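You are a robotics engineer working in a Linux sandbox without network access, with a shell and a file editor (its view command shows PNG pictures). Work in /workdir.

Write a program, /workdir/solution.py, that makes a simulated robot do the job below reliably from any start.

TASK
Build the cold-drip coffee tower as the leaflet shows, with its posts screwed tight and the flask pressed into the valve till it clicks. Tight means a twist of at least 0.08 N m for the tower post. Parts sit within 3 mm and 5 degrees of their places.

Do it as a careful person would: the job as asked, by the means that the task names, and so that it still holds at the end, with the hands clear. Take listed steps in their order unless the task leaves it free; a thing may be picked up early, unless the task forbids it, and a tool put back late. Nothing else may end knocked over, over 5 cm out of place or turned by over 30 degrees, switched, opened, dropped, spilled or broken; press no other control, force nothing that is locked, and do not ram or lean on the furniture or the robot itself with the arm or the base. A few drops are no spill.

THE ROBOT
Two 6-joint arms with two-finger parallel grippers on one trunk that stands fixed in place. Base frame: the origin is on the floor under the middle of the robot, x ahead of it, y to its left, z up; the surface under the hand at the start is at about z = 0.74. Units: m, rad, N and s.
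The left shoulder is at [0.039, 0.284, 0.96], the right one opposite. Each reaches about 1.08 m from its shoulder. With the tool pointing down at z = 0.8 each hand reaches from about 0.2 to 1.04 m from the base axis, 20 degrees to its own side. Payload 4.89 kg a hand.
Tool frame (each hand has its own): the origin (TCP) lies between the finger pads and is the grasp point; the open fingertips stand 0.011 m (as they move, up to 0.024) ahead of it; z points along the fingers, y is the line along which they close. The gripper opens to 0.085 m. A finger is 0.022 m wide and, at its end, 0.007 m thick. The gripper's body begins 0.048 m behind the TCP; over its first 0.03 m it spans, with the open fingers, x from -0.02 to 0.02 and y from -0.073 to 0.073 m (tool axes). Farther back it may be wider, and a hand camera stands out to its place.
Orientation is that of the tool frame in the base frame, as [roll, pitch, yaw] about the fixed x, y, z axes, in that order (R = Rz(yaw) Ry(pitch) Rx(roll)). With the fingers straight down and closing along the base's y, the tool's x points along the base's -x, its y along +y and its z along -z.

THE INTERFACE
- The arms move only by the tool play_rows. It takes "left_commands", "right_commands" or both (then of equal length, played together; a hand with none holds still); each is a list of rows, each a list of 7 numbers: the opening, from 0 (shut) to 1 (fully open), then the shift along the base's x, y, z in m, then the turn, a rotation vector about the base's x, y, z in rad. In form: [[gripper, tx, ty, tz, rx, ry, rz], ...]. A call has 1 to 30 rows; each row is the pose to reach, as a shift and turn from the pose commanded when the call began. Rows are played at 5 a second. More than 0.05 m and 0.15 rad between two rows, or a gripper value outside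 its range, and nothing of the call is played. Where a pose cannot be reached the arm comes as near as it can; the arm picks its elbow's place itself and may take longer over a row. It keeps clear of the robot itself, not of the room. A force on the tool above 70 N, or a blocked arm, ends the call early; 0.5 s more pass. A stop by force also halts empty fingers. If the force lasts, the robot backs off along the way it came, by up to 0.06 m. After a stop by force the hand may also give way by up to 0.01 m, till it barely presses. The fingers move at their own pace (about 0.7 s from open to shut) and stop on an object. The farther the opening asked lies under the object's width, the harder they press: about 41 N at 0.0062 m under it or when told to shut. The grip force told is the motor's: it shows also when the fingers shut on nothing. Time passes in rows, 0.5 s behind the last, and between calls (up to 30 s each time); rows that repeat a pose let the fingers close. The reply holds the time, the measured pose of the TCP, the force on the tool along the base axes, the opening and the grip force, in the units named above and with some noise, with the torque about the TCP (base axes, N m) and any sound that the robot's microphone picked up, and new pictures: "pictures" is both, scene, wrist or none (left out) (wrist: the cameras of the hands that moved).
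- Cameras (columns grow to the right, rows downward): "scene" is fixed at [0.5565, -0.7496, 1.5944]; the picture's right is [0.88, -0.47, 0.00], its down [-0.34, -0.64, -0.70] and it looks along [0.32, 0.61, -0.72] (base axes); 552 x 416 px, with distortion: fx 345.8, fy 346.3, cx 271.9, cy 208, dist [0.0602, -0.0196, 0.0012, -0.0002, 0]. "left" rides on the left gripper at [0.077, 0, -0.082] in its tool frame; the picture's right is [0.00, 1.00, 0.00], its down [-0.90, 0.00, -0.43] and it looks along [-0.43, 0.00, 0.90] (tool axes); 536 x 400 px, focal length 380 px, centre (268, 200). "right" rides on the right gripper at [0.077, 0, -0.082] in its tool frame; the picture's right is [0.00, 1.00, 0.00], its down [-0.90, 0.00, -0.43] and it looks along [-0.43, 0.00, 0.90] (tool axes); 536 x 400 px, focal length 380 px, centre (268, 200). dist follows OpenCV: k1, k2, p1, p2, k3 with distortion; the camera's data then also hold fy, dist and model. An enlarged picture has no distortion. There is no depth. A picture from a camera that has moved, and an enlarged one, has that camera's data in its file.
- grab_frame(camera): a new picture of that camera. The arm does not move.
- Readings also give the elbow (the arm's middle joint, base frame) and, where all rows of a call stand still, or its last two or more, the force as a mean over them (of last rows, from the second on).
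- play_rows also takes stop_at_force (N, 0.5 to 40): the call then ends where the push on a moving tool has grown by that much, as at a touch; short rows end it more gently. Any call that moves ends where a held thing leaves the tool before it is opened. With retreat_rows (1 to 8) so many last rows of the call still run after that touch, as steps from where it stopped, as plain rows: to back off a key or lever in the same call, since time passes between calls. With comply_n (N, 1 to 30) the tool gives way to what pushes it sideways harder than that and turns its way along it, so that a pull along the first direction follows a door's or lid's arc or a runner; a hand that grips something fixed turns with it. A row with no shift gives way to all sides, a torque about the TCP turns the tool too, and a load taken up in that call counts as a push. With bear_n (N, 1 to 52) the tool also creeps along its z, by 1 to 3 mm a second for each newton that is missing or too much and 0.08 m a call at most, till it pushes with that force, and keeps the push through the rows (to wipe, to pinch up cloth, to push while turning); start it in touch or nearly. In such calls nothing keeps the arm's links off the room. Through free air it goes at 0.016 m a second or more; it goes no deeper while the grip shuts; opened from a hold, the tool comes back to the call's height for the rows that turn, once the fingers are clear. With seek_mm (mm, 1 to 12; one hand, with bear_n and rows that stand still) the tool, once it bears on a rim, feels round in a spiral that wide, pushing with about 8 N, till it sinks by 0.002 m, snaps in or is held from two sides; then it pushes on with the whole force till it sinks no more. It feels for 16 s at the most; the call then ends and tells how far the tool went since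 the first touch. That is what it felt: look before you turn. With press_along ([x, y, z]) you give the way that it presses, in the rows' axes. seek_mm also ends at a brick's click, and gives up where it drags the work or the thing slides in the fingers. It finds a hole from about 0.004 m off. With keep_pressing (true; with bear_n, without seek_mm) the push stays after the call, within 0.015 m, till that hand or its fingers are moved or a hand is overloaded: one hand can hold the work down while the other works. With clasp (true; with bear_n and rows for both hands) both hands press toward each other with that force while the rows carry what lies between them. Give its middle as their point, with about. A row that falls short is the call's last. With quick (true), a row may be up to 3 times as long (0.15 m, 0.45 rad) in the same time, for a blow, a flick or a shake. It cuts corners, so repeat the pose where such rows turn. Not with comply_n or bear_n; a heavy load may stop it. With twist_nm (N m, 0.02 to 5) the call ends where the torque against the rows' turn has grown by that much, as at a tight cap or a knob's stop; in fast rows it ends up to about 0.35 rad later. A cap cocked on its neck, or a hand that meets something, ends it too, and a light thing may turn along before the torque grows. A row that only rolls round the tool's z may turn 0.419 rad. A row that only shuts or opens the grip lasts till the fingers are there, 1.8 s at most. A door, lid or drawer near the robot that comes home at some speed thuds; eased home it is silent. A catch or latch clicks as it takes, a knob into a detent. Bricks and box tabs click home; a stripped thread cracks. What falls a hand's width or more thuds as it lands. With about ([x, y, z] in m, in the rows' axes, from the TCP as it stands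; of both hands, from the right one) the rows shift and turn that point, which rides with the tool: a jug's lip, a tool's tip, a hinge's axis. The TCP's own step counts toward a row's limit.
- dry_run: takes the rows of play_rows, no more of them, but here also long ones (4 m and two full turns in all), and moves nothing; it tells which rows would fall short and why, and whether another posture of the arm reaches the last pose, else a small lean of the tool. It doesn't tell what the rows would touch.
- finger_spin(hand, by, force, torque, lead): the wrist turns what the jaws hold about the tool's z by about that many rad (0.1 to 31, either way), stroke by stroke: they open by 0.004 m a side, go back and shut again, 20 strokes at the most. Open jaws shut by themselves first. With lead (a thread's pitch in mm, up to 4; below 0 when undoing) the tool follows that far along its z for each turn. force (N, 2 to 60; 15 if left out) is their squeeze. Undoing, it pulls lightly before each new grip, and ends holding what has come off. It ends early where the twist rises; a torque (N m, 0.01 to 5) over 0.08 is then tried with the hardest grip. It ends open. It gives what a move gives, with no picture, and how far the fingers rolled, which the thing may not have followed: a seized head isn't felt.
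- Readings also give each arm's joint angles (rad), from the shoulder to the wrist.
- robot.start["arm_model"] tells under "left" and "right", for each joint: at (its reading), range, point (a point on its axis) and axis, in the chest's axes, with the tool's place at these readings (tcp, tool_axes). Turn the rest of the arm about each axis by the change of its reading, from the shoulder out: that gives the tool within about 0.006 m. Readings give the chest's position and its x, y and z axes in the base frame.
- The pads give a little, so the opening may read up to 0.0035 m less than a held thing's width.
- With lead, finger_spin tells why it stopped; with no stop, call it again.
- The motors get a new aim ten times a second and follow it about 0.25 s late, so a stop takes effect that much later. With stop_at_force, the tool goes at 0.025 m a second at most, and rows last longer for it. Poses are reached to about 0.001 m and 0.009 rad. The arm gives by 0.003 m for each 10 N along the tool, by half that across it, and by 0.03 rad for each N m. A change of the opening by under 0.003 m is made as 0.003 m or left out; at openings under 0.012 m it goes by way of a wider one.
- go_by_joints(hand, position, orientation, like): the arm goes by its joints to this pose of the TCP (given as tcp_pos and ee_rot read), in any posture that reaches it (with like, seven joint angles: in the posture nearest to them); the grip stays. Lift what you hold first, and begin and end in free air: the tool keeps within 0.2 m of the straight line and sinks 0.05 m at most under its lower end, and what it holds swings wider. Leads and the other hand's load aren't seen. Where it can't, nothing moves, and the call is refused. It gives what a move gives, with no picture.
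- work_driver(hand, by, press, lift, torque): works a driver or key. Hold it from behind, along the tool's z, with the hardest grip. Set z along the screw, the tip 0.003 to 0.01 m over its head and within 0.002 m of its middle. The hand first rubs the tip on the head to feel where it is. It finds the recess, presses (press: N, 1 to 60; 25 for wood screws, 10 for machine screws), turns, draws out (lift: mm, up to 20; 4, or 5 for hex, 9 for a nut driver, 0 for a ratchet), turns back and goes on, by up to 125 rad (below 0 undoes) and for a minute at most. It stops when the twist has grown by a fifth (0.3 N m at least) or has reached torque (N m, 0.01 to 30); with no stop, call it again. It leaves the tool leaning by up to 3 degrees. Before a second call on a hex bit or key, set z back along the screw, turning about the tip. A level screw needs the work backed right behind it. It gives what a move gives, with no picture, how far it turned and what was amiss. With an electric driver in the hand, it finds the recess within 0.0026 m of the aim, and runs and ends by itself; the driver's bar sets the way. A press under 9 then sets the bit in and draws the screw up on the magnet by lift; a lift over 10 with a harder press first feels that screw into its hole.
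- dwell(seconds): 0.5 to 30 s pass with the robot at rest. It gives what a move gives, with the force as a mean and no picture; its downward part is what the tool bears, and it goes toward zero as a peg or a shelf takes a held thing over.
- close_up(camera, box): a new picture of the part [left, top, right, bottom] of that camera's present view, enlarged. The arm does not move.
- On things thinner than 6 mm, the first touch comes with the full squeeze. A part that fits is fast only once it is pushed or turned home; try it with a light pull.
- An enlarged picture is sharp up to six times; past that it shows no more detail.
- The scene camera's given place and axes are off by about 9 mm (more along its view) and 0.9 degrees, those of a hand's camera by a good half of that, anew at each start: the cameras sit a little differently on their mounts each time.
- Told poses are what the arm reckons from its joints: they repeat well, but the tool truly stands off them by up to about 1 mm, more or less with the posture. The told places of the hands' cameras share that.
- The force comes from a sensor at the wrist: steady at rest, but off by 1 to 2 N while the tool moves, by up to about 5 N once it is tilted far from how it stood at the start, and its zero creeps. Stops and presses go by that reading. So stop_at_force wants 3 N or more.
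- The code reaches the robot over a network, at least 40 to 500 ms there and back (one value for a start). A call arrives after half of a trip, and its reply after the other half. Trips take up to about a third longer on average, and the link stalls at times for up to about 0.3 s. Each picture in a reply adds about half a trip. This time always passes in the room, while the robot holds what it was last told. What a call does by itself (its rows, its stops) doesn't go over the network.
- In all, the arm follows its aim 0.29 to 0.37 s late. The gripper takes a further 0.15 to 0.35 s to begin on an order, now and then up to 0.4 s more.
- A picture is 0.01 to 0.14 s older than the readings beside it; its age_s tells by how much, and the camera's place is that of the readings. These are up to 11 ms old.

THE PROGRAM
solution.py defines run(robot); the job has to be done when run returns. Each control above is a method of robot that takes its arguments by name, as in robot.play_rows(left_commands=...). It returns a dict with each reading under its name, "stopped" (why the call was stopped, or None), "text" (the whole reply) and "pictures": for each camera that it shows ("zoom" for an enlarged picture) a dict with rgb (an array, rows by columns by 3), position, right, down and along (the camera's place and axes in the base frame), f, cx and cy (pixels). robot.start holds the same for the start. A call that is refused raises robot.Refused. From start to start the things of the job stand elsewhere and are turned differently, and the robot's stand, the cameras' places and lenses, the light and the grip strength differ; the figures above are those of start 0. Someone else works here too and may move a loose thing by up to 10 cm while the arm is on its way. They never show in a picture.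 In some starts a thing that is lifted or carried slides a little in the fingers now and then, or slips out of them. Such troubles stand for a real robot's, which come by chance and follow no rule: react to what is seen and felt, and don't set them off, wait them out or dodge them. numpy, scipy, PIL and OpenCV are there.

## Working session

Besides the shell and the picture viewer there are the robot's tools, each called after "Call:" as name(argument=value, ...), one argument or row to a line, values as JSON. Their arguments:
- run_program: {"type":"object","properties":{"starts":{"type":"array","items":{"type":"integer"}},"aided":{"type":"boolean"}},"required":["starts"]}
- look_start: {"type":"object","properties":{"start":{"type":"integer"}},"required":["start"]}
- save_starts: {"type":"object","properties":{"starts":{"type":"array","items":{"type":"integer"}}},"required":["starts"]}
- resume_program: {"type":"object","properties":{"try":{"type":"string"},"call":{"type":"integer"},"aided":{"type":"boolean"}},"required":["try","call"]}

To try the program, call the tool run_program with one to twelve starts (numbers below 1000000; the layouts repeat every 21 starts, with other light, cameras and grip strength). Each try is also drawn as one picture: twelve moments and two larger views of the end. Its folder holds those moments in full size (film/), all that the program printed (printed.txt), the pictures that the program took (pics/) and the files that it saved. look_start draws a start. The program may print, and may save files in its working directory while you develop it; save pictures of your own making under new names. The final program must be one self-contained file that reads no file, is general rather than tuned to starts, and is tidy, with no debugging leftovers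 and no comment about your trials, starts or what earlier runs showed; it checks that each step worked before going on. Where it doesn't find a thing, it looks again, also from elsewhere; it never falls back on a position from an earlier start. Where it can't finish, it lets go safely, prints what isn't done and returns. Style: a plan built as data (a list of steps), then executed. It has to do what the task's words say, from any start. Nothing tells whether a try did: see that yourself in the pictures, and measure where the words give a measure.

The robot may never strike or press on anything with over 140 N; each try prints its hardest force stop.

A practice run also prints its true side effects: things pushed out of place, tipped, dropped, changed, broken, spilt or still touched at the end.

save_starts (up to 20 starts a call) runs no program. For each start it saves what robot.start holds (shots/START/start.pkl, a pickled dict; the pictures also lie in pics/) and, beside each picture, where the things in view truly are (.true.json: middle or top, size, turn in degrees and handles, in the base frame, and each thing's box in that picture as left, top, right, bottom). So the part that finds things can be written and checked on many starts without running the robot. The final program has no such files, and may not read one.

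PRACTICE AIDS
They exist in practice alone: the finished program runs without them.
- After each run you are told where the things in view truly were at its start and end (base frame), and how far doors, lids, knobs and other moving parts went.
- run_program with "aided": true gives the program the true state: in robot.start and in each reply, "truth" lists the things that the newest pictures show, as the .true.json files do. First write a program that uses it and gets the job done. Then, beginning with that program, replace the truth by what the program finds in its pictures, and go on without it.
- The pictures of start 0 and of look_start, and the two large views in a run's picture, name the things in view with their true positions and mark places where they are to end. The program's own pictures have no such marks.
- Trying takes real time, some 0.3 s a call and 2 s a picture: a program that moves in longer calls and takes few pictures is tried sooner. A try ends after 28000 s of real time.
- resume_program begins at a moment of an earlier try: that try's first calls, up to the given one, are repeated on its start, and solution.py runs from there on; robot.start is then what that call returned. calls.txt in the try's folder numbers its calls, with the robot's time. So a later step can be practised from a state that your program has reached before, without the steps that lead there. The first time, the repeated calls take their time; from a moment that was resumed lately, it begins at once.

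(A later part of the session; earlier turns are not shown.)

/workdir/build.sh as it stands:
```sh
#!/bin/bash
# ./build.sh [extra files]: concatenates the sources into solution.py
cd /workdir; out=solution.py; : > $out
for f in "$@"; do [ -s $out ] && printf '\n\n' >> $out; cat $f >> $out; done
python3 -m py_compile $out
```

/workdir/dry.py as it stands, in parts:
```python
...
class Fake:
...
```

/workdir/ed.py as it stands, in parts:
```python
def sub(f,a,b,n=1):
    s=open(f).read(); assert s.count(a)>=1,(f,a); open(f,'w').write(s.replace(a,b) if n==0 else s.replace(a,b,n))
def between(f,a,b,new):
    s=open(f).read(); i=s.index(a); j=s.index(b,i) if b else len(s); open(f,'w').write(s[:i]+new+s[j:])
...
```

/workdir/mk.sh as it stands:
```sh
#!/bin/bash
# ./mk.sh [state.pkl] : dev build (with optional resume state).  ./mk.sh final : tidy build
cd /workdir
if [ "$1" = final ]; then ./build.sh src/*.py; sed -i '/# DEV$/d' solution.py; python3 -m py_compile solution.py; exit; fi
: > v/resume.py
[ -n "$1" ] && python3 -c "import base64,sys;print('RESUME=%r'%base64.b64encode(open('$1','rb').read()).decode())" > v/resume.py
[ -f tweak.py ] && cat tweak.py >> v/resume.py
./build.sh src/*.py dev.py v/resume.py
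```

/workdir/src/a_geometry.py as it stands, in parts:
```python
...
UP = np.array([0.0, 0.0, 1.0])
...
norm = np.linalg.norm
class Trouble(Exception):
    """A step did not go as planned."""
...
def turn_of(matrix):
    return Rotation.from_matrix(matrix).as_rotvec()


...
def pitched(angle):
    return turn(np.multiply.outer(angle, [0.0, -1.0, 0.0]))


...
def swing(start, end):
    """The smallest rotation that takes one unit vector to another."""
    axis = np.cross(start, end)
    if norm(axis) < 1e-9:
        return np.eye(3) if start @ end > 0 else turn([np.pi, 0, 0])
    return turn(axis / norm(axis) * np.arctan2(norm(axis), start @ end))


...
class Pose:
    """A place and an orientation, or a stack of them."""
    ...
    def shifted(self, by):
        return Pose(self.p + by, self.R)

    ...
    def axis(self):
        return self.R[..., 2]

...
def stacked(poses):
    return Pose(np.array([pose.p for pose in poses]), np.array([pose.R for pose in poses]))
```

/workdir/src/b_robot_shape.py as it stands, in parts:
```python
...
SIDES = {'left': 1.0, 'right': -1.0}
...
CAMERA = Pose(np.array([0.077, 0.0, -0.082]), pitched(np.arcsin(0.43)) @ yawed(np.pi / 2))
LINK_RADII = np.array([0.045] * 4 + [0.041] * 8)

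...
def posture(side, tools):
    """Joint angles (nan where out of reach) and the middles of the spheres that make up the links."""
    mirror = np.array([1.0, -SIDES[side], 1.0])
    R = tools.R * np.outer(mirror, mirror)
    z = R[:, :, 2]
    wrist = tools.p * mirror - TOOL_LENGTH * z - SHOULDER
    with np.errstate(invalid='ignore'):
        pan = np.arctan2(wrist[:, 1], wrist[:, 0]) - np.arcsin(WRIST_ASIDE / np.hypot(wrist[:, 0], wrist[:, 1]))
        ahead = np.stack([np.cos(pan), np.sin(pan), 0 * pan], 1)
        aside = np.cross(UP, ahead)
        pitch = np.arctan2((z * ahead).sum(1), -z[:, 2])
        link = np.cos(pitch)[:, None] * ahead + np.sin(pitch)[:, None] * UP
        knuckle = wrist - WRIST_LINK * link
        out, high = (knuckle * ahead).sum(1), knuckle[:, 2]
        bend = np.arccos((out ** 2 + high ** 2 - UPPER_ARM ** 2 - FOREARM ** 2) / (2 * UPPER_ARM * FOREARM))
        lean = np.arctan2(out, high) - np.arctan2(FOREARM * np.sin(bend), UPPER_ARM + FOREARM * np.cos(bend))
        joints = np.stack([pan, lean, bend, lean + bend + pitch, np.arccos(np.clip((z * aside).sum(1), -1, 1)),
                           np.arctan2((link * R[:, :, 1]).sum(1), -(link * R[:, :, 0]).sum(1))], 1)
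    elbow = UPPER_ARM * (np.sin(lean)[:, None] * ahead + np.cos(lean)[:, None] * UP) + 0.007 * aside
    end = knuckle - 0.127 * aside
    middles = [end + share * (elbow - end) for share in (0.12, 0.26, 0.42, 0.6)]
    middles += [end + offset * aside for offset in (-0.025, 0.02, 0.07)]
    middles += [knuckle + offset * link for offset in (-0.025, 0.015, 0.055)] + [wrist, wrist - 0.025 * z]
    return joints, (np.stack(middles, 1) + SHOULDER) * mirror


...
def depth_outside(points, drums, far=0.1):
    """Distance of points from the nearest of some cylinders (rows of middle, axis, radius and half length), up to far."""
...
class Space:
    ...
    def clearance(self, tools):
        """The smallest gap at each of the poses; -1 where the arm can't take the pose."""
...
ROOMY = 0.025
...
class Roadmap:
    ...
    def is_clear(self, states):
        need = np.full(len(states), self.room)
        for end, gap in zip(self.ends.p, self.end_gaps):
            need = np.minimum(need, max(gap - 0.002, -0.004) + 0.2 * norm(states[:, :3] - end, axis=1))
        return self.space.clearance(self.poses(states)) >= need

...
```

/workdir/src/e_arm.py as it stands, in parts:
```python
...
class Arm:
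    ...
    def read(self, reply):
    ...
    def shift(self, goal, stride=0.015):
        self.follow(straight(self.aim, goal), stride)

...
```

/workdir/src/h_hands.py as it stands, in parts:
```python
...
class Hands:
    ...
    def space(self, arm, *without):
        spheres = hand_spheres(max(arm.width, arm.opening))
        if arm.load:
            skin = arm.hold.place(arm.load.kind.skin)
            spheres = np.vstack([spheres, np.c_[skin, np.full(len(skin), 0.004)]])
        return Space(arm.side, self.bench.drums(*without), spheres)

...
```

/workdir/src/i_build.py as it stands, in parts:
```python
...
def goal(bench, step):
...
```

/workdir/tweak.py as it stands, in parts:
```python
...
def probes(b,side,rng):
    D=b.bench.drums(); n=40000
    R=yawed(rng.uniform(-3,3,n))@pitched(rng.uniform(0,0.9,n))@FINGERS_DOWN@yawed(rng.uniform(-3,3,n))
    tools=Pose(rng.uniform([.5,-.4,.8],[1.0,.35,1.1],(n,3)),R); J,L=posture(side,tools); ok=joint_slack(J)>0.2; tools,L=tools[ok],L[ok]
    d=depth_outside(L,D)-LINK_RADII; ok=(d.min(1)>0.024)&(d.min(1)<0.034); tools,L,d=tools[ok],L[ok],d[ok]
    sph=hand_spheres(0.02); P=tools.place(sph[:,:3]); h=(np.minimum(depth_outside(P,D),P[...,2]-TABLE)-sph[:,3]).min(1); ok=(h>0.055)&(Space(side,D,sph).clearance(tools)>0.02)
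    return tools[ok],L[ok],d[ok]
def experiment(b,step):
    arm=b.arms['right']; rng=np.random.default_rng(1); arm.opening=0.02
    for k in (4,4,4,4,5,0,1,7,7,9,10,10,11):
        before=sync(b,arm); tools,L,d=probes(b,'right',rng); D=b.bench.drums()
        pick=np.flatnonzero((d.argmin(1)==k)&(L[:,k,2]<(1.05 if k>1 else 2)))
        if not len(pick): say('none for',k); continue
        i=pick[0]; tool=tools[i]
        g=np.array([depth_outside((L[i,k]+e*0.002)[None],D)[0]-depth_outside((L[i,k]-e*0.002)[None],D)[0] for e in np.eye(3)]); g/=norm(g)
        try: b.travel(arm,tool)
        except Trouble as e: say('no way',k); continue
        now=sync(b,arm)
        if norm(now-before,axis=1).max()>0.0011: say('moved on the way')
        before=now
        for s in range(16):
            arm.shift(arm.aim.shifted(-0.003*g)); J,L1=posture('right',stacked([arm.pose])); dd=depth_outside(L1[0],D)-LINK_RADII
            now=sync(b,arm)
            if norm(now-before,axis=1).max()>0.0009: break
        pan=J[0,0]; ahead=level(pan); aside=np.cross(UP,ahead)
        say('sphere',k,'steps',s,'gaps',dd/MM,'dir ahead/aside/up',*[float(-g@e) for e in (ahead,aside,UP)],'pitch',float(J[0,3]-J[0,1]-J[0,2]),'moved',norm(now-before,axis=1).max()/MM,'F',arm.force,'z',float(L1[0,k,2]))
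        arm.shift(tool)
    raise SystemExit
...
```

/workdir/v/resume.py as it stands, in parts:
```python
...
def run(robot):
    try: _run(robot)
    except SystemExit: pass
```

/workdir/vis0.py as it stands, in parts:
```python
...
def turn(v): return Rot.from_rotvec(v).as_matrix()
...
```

```bash
cd /workdir; python3 - <<'E'
s=open('tweak.py').read()
s=s.replace("n=40000","n=150000").replace("pitched(rng.uniform(0,0.9,n))","pitched(rng.uniform(0,1.5,n))").replace("[1.0,.35,1.1]","[1.05,.5,1.1]").replace("[.5,-.4,.8]","[.5,-.5,.8]")
s=s.replace("for k in (4,4,4,4,5,0,1,7,7,9,10,10,11):","for k in (0,0,1,1,2,4,4,6,7,9,10,11,11):")
s=s.replace("(L[:,k,2]<(1.05 if k>1 else 2)))","(L[:,k,2]<1.055)&(L[:,k,2]>0.95)&((k==4)|(depth_outside(L[:,4],D)>0.085)))")
s=s.replace("i=pick[0]; tool=tools[i]","i=pick[np.argmax(np.sort(d[pick],1)[:,2]-d[pick].min(1)) if k!=4 else np.argmax(d[pick,5]+d[pick,0]+rng.normal(0,.005,len(pick)))]; tool=tools[i]")
s=s.replace("arm.shift(arm.aim.shifted(-0.003*g))","arm.shift(arm.aim.shifted(-0.003*g*[1,1,0]/norm(g[:2])))")
open('tweak.py','w').write(s)
E
./mk.sh runs/024_start13/state10_217.pkl
```

```text
(no output)
```

Call:
resume_program(
  try="024_start13",
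  call=217,
  aided=true,
)

```text
start 13: the program ran to its end; ended at 948 s after 186 calls; force stops 0; side effects: none; picture: runs/028_start13/film.png
truly, at the start (base frame, m): weighted tower base middle [0.844, -0.135, 0.752], turned -104.0 degrees; brass finial middle [0.598, -0.155, 0.751], turned 50.0 degrees; brass finial middle [0.907, -0.504, 0.751], turned -179.0 degrees; brass finial middle [0.672, -0.211, 0.751], turned -93.0 degrees; large cup holder middle [0.659, 0.126, 0.747], turned 10.0 degrees; small cup holder middle [0.749, 0.329, 0.747], turned 37.0 degrees; glass carafe middle [0.651, -0.075, 0.79], turned -22.0 degrees; china funnel middle [0.773, -0.505, 0.751], turned -44.0 degrees; grounds cup middle [0.656, -0.498, 0.789], turned -140.0 degrees; drip spreader middle [0.65, -0.37, 0.762], turned 50.0 degrees; drip valve middle [0.669, -0.271, 0.766], turned -7.0 degrees; flask lid middle [0.75, -0.349, 0.75], turned -118.0 degrees; tower post middle [0.85, 0.146, 0.894], turned -88.0 degrees; tower post middle [0.852, 0.091, 0.894], turned -88.0 degrees; tower post middle [0.854, 0.036, 0.894], turned -88.0 degrees; water flask middle [0.866, -0.377, 0.808], turned -59.0 degrees
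truly, at the end (base frame, m): weighted tower base middle [0.69, -0.054, 0.752], turned -104.0 degrees; brass finial middle [0.598, -0.155, 0.751], turned 50.0 degrees; brass finial middle [0.907, -0.504, 0.751], turned -179.0 degrees; large cup holder middle [0.659, 0.126, 0.747], turned 10.0 degrees; small cup holder middle [0.749, 0.329, 0.747], turned 37.0 degrees; glass carafe middle [0.691, -0.054, 0.808], turned -17.0 degrees; china funnel middle [0.691, -0.054, 0.861], turned -6.0 degrees; grounds cup middle [0.656, -0.498, 0.789], turned -140.0 degrees; drip spreader middle [0.65, -0.37, 0.762], turned 50.0 degrees; drip valve middle [0.669, -0.271, 0.766], turned -7.0 degrees; flask lid middle [0.75, -0.349, 0.75], turned -118.0 degrees; tower post middle [0.639, -0.107, 0.905], turned -110.0 degrees; tower post middle [0.67, 0.018, 0.905], turned -98.0 degrees; tower post middle [0.762, -0.072, 0.905], turned -97.0 degrees; water flask middle [0.866, -0.377, 0.808], turned -59.0 degrees; flask block middle [0.866, -0.377, 0.752], turned -59.0 degrees
```

```bash
cd /workdir; cat runs/028_start13/log.txt | cut -c1-250; cat runs/028_start13/printed.txt | tail -5
```

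```text
217/50 == step 10 slide the large holder down the posts t 762.80 cpu 1 MB 99
218/50 none for 0
219/50 none for 0
220/50 none for 1
221/50 none for 1
222/50 none for 2
255/50 sphere 4 steps 14 gaps [41.8 55.0 55.0 55.0 -3.6 36.7 59.0 59.0 59.0 59.0 59.0 59.0] dir ahead/aside/up 0.52 -0.84 -0.16 pitch 0.65 moved 1.00 F [-0.2 -0.5 -1.7] z 1.05
287/50 sphere 4 steps 13 gaps [36.4 55.0 55.0 55.0 -6.2 36.8 59.0 59.0 59.0 59.0 59.0 59.0] dir ahead/aside/up 0.19 -0.98 0.00 pitch 1.13 moved 1.00 F [0.9 -0.1 -0.5] z 1.02
289/50 none for 6
321/50 sphere 7 steps 13 gaps [55.0 55.0 55.0 55.0 59.0 59.0 53.6 -4.1 5.7 36.4 31.3 40.5] dir ahead/aside/up 0.04 0.97 -0.22 pitch 0.51 moved 2.24 F [-0.2 -1.2 -0.7] z 1.05
353/50 sphere 9 steps 12 gaps [55.0 55.0 55.0 55.0 59.0 59.0 59.0 25.2 3.6 -5.1 10.7 -3.0] dir ahead/aside/up -0.10 0.99 -0.00 pitch 0.70 moved 3.16 F [-0.2 -1.5 -1.4] z 1.02
355/50 none for 10
380/50 sphere 11 steps 10 gaps [55.0 55.0 55.0 55.0 59.0 59.0 59.0 59.0 59.0 44.6 16.9 -3.1] dir ahead/aside/up 0.68 0.73 -0.00 pitch -0.63 moved 2.24 F [0.4 -0.8 1.6] z 0.98
402/50 sphere 11 steps 8 gaps [55.0 55.0 55.0 55.0 59.0 59.0 59.0 59.0 59.0 45.2 15.7 -1.0] dir ahead/aside/up 0.56 0.81 -0.18 pitch -0.64 moved 1.00 F [0.4 -0.1 1.3] z 1.04
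```

```bash
cd /workdir; rm tweak.py; export OMP_NUM_THREADS=1; cat ed.py | head -20; python3 - <<'E'
exec(open('ed.py').read())
sub(B,"LINK_RADII = np.array([0.045] * 4 + [0.041] * 8)","LINK_RADII = np.array([0.058] * 4 + [0.066] + [0.041] * 7)")
sub(B,"for offset in (-0.025, 0.02, 0.07)]","for offset in (0, 0.035, 0.07)]")
E
./mk.sh; cat dry.py; (timeout 560 python3 dry.py 0 1 2 3 4 5 6 7 8 9 > v/d1.txt 2>&1 &  timeout 560 python3 dry.py 10 11 12 13 14 15 16 17 18 19 > v/d2.txt 2>&1; wait); cut -c1-260 v/d1.txt v/d2.txt
```

```text
def sub(f,a,b,n=1):
    s=open(f).read(); assert s.count(a)>=1,(f,a); open(f,'w').write(s.replace(a,b) if n==0 else s.replace(a,b,n))
def between(f,a,b,new):
    s=open(f).read(); i=s.index(a); j=s.index(b,i) if b else len(s); open(f,'w').write(s[:i]+new+s[j:])
import glob
A,B,C,D,E,F,G,H,I,J=sorted(glob.glob('/workdir/src/*.py'))[:10]
"""Offline walk through the whole plan with a kinematic stand-in for the robot and blank pictures."""
exec(open('plan_test.py').read().split('def desc')[0])
import os,traceback
class Fake:
    class Refused(Exception): pass
    def __init__(s,start):
        s.pose={k:Pose(np.array(start[k+'_tcp_pos']),Rotation.from_euler('xyz',start[k+'_ee_rot']).as_matrix()) for k in SIDES}; s.w={k:.085 for k in SIDES}; s.t=0; s.start=s.reply(); s.least=1
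    def reply(s,**more):
        r=dict(stopped=None,text='',time_s=s.t,pictures={k:dict(rgb=np.full((400,536,3),130,np.uint8),f=380,cx=268,cy=200) for k in SIDES})
        for k in SIDES: r.update({k+'_tcp_pos':s.pose[k].p,k+'_ee_rot':Rotation.from_matrix(s.pose[k].R).as_euler('xyz'),k+'_ft_force':np.zeros(3),k+'_ft_torque':np.zeros(3),k+'_gripper_width':s.w[k]})
        r.update(more); return r
    def play_rows(s,**k):
        side='left' if 'left_commands' in k else 'right'; rows=np.array(k[side+'_commands']); assert 1<=len(rows)<=30
        P=Pose(s.pose[side].p+rows[:,1:4],turn(rows[:,4:])@s.pose[side].R); allp=np.vstack([s.pose[side].p,P.p]); allR=np.concatenate([s.pose[side].R[None],P.R])
        assert norm(np.diff(allp,axis=0),axis=1).max()<0.05 and norm(turn_of(allR[1:]@np.swapaxes(allR[:-1],1,2)),axis=1).max()<0.15
        s.least=min(s.least,joint_slack(posture(side,P)[0]).min())
        s.pose[side]=P[-1]; o=rows[-1,0]*.085; s.t+=len(rows)*.2+1
        if abs(o-s.o.get(side,-1))>1e-9: s.w[side]=o+SQUEEZE if s.closing else o
        s.o[side]=o; return s.reply(heard='click')
    o={}; closing=False
    def finger_spin(s,**k): return s.reply(stopped='torque asked',**{'fingers rolled':18.4})
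Body.merit=property(lambda s:0.8); Body.found=property(lambda s:True); View.lacks=lambda s,t:False
def fit(bodies,*a,**k): bodies[0].marks=50; return bodies[0]
def show(*a): pass
def remember(a): pass
def trace(*a): pass
def note(*a): pass
def checkpoint(*a): pass
Bench.search=lambda s,t,v:True
so=Arm.set_opening
def set_opening(a,o): R.closing=sys._getframe(1).f_code.co_name=='take' and o<a.opening; so(a,o); R.closing=False
Arm.set_opening=set_opening
fe=Arm.feel
def feel(a,goal,force=5,stride=.005): fe(a,goal.shifted(UP*{.002:.008,.0015:.008}.get(stride,0)),force,stride); return stride in(.002,.0015)
Arm.feel=feel
class Imprint:
    likeness=1
    def __init__(s,*a): pass
    def follow(s,v): return Pose(np.zeros(3))
def lower(s,arm,place,slack): arm.shift(arm.holding_at(place)); return True
Builder.press=lambda s,a:setattr(s,'clicked',True)
Builder.lower=lower; Builder.gauge=lambda *a:None
tk=Hands.take
def take(s,t,m): OUT.append('%s %s%d%s'%(t.kind.name[:3],m.side[0],np.degrees(np.arccos(-m.grip.tool.R[2,2])).round(),'u' if m.grip.tool.R[2,0]<=0 else 'o')); return tk(s,t,m)
Hands.take=take
def survey(s,step):
    for arm in s.arms.values(): arm.shift(Pose(np.r_[arm.pose.p[:2],max(SAFE_HEIGHT,arm.pose.p[2])],arm.pose.R),0.04); arm.table_tint=np.zeros(2)
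    s.bench=bench_of(S)
    for t in s.bench.things:
        if t.kind is FLASK: t.pose=t.settled(stances(FLASK))[0]
    s.park(*s.arms.values())
PLAN[0].action=survey
def restore(b): pass
for S in map(int,sys.argv[1:]):
    R=Fake(pickle.load(open('shots/%d/start.pkl'%S,'rb'))); R.o={}; OUT=[]; t0=time.process_time(); print('==',S,flush=True)
    try: run(R)
    except Exception: traceback.print_exc()
    print('  ',', '.join(OUT),'| sim %.0f cpu %.0f slack %.2f'%(R.t,time.process_time()-t0,R.least),flush=True)
== 0
   car r0u, pos l12o, pos l12o, pos l12o, car r0u, fun r0u, lar l25u, cup r0u, spr r0u, sma l0u, fin r25o, fin r12o, fin l12o, val r12o, fla r25o, lid r25o | sim 681 cpu 39 slack 0.04
== 1
   spr l0u, pos l25o, pos l25o, pos l12o, car r0u, fun r0u, lar l25u, cup r0u, spr l0u, sma l0u, fin r0u, fin r12o, fin r25o, val l55u, fla r25o, lid r25o | sim 689 cpu 40 slack 0.10
== 2
   fin r0u, pos l25o, pos l25o, pos l25o, car r0u, fun r0u, lar l25u, cup r0u, spr r0u, sma l0u, fin r0u, fin r25o, fin l12o, val r12o, fla r65u, lid r25o | sim 688 cpu 40 slack 0.01
== 3
   car r0u, val r12o, pos l25o, pos l12o, pos l12o, car r0u, fun r0u, lar l25u, cup r0u, spr l12o, sma l0u, fin r12o, fin l0u, fin l12o, val l12o, fla r45o, lid r25o | sim 767 cpu 57 slack 0.02
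== 4
   fun l0u, pos l25o, pos l25o, pos l25o, car r0u, fun l0u, lar l25u, cup r0u, spr r0u, sma l0u, fin r25o, fin r12o, fin r12o, val r12o, fla r25u, lid r25o | sim 686 cpu 38 slack 0.01
== 5
   fin r0u, fin l0u, pos l25o, pos l12o, pos l0u, car r0u, fun r0u, lar l25u, cup r0u, spr r0u, sma l0u, fin r12o, fin r25o, fin l0u, val r12o, fla r25o, lid r25o | sim 717 cpu 51 slack 0.18
== 6
   fin r0u, pos l25o, pos l25o, pos l12o, car l0u, fun r0u, lar l25u, cup r0u, spr r12o, sma l0u, fin r25o, fin l12o, fin l12o, val r0u, fla r25o, lid r25o | sim 699 cpu 39 slack 0.08
== 7
   lar l0u, pos l25o, pos l12o, pos l12o, car r0u, fun r0u, lar l25u, cup r0u, spr r0u, sma l0u, fin r0u, fin r12o, fin r25o, val r12o, fla r25o, lid r25o | sim 672 cpu 41 slack 0.23
== 8
   spr r0u, fin l0u, pos l12o, pos l12o, pos l12o, car r0u, fun r0u, lar l25u, cup r0u, spr r0u, sma l0u, fin r25o, fin r12o, fin l0u, val r12o, fla l25o, lid r25o | sim 741 cpu 51 slack 0.08
== 9
   fun r0u, fin l0u, lid r0u, pos l25o, pos l25o, pos l25o, car r0u, fun r0u, lar l25u, cup r0u, spr r12o, sma l0u, fin l12o, fin r12o, fin l12o, val r12o, fla l65u, lid r25o | sim 776 cpu 56 slack 0.03
== 10
   fin r0u, pos l25o, pos l12o, pos l25o, car r0u, fun r0u, lar l25u, cup r0u, spr r0u, sma l0u, fin r12o, fin r0u, fin r12o, val l12o, fla r25o, lid r25o | sim 692 cpu 46 slack 0.26
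== 11
   fin r0u, pos l25o, pos l25o, pos l25o, car r0u, fun r0u, lar l25u, cup r0u, spr r0u, sma l0u, fin r0u, fin r0u, fin r25o, val r12o, fla r25o, lid r25o | sim 686 cpu 46 slack 0.06
== 12
   car l0u, pos l12o, pos l12o, pos l25o, car l0u, fun r0u, lar l25u, cup r12u, spr r12o, sma l0u, fin r12o, fin r0u, fin r12o, val r12o, fla r25o, lid r25o | sim 704 cpu 38 slack 0.05
== 13
   car l0u, pos l25o, pos l25o, pos l12o, car l0u, fun r0u, lar l25u, cup r0u, spr r0u, sma l0u, fin r12o, fin r0u, fin r12o, val r0u, fla r25o, lid r25o | sim 691 cpu 36 slack 0.06
== 14
   car l0u, fun r0u, fin l0u, pos l12o, pos l12o, pos l12o, car l0u, fun r0u, lar l25u, cup r0u, spr r12o, sma l0u, fin l25o, fin r12o, fin l12o, val r0u, fla r25o, lid r25o | sim 777 cpu 50 slack 0.33
== 15
   pos l25o, pos l25o, pos l12o, car r65u, fun r0u, lar l25u, cup r0u, spr r35o, sma l0u, fin r0u, fin r12o, fin l0u, val r0u, fla r25o, lid r12o | sim 671 cpu 33 slack 0.28
== 16
   fin r0u, pos l45o, pos l25o, pos l25o, car r0u, fun r0u, lar l25u, cup r0u, spr l0u, sma l0u, fin r0u, fin r25o, fin r25o, val r0u, fla r55o, lid r12o | sim 711 cpu 41 slack 0.05
== 17
   pos l12o, pos l12o, pos l0u, car r0u, fun l0u, lar l25u, cup r0u, spr r0u, sma l0u, fin r25o, fin l12o, fin l12o, val r12o, fla r25o, lid l25o | sim 648 cpu 33 slack 0.31
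== 18
   pos l45o, pos l35o, pos l25o, car r0u, fun r0u, lar l25u, cup r0u, spr r0u, sma l0u, fin r0u, fin r25o, fin r12o, val r12o, fla r25o, lid r25o | sim 635 cpu 34 slack 0.03
== 19
put the lid on the flask: no clear way for the right arm
put the lid on the flask: no clear way for the right arm
   val l0u, pos l35o, pos l25o, pos l12o, car l0u, fun r0u, lar l25u, cup r0u, spr l35o, sma l0u, fin r25o, fin r12o, fin r0u, val l0u, fla r55o, lid r25o, lid r35o, lid l35o | sim 688 cpu 45 slack 0.07
```

```bash
cd /workdir; export OMP_NUM_THREADS=1; cat > v/d19.py <<'E'
import sys; sys.argv=['x']
exec(open('dry.py').read())
fr=find_route
def find_route(space,start,goal,risk=None):
    try: return fr(space,start,goal,risk)
    except Trouble:
        e=stacked([start,goal]); print('FAIL',e.p.round(3),posture(space.side,e)[0].round(2),space.clearance(e),turn_of(goal.R@start.R.T)); pickle.dump((space.side,space.drums,space.spheres,e.p,e.R),open('v/fail.pkl','wb')); raise SystemExit
S=19; R=Fake(pickle.load(open('shots/%d/start.pkl'%S,'rb'))); R.o={}; OUT=[]; run(R)
E
python3 v/d19.py
```

```text
FAIL [[ 0.671  0.027  1.255]
 [ 0.671 -0.16   0.839]] [[ 0.66  0.41  1.21  2.33  2.28 -2.49]
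 [ 0.06  0.53  1.88  2.63  1.19  2.13]] [0.033 0.034] [-0.235  0.516  1.345]
```

```bash
cd /workdir; export OMP_NUM_THREADS=1; python3 - <<'E'
exec(open('ed.py').read())
between(B,"def find_route(","    def is_clear(",'''def turnings(side, ends, loaded):
    """Pairs of turns that together take the tool from one end to the other. A load stays upright if it can."""
    change, joints = ends.R[1] @ ends.R[0].T, posture(side, ends)[0]
    natural = SIDES[side] * np.nan_to_num(np.diff(joints[:, 5] - joints[:, 0])[0])

    def twists(rotation, axis):
        angles = turn_of(rotation) @ axis + 2 * np.pi * np.arange(-1, 2)
        return np.outer(sorted(angles, key=lambda angle: abs(angle - natural)), axis)

    lean, swivel = turn_of(swing(change.T @ UP, UP)), turn_of(swing(*ends.axis))
    upright = [(lean, twist) for twist in twists(change @ turn(-lean), UP)]
    rolling = twists(turn(-swivel) @ change, -ends.axis[0])[0], swivel
    if not loaded:
        return [rolling, upright[0]]
    return [upright[0], rolling, upright[1]] if norm(lean) > 1 else upright[:1]


def find_route(space, start, goal, risk=None):
    """A clear chain of tool poses. With a load, the risk tells how much each place counts for a metre of the way."""
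    ends = stacked([start, goal])
    for turns in turnings(space.side, ends, bool(risk)):
        route = Roadmap(space, ends, turns).route(risk)
        if route:
            return route
    raise Trouble('no clear way for the %s arm' % space.side)


class Roadmap:
    """Ways between two tool poses. A state is the tool's place and the share of the turns that is done."""

    def __init__(self, space, ends, turns):
        self.space, self.ends, self.turns = space, ends, turns
        self.scale = np.array([1, 1, 1, 0.08 * norm(turns, axis=1).sum()])
        self.end_gaps, self.room = space.clearance(ends), ROOMY

    def poses(self, states):
        first, second = (turn(states[:, 3:] * whole) for whole in self.turns)
        return Pose(states[:, :3], second @ first @ self.ends.R[0])

''')
E
./mk.sh; (timeout 560 python3 dry.py 0 1 2 3 4 5 6 7 8 9 > v/d1.txt 2>&1 &  timeout 560 python3 dry.py 10 11 12 13 14 15 16 17 18 19 > v/d2.txt 2>&1; wait); cat v/d1.txt v/d2.txt | sed 's/^   .*|/ |/' | tr '\n' ' '
```

```text
== 0  | sim 682 cpu 36 slack 0.11 == 1  | sim 689 cpu 40 slack 0.24 == 2  | sim 689 cpu 40 slack 0.34 == 3  | sim 764 cpu 51 slack 0.02 == 4  | sim 685 cpu 35 slack 0.35 == 5  | sim 717 cpu 50 slack 0.32 == 6  | sim 699 cpu 41 slack 0.25 == 7  | sim 672 cpu 35 slack 0.23 == 8  | sim 741 cpu 44 slack 0.29 == 9  | sim 776 cpu 57 slack 0.33 == 10  | sim 692 cpu 39 slack 0.29 == 11  | sim 686 cpu 45 slack 0.23 == 12  | sim 702 cpu 37 slack 0.26 == 13  | sim 691 cpu 35 slack 0.06 == 14  | sim 777 cpu 52 slack 0.33 == 15  | sim 671 cpu 33 slack 0.36 == 16  | sim 707 cpu 40 slack 0.18 == 17  | sim 648 cpu 31 slack 0.31 == 18  | sim 635 cpu 31 slack 0.30 == 19  | sim 683 cpu 45 slack 0.31 
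```

```bash
cd /workdir; ./mk.sh; rm -rf v/src_029; cp -r src v/src_029; df -h /workdir | tail -1; free -m | head -2
```

```text
/dev/vda        252G  3.2G   78G   4% /
               total        used        free      shared  buff/cache   available
Mem:            3984         362        3484          13         364        3622
```

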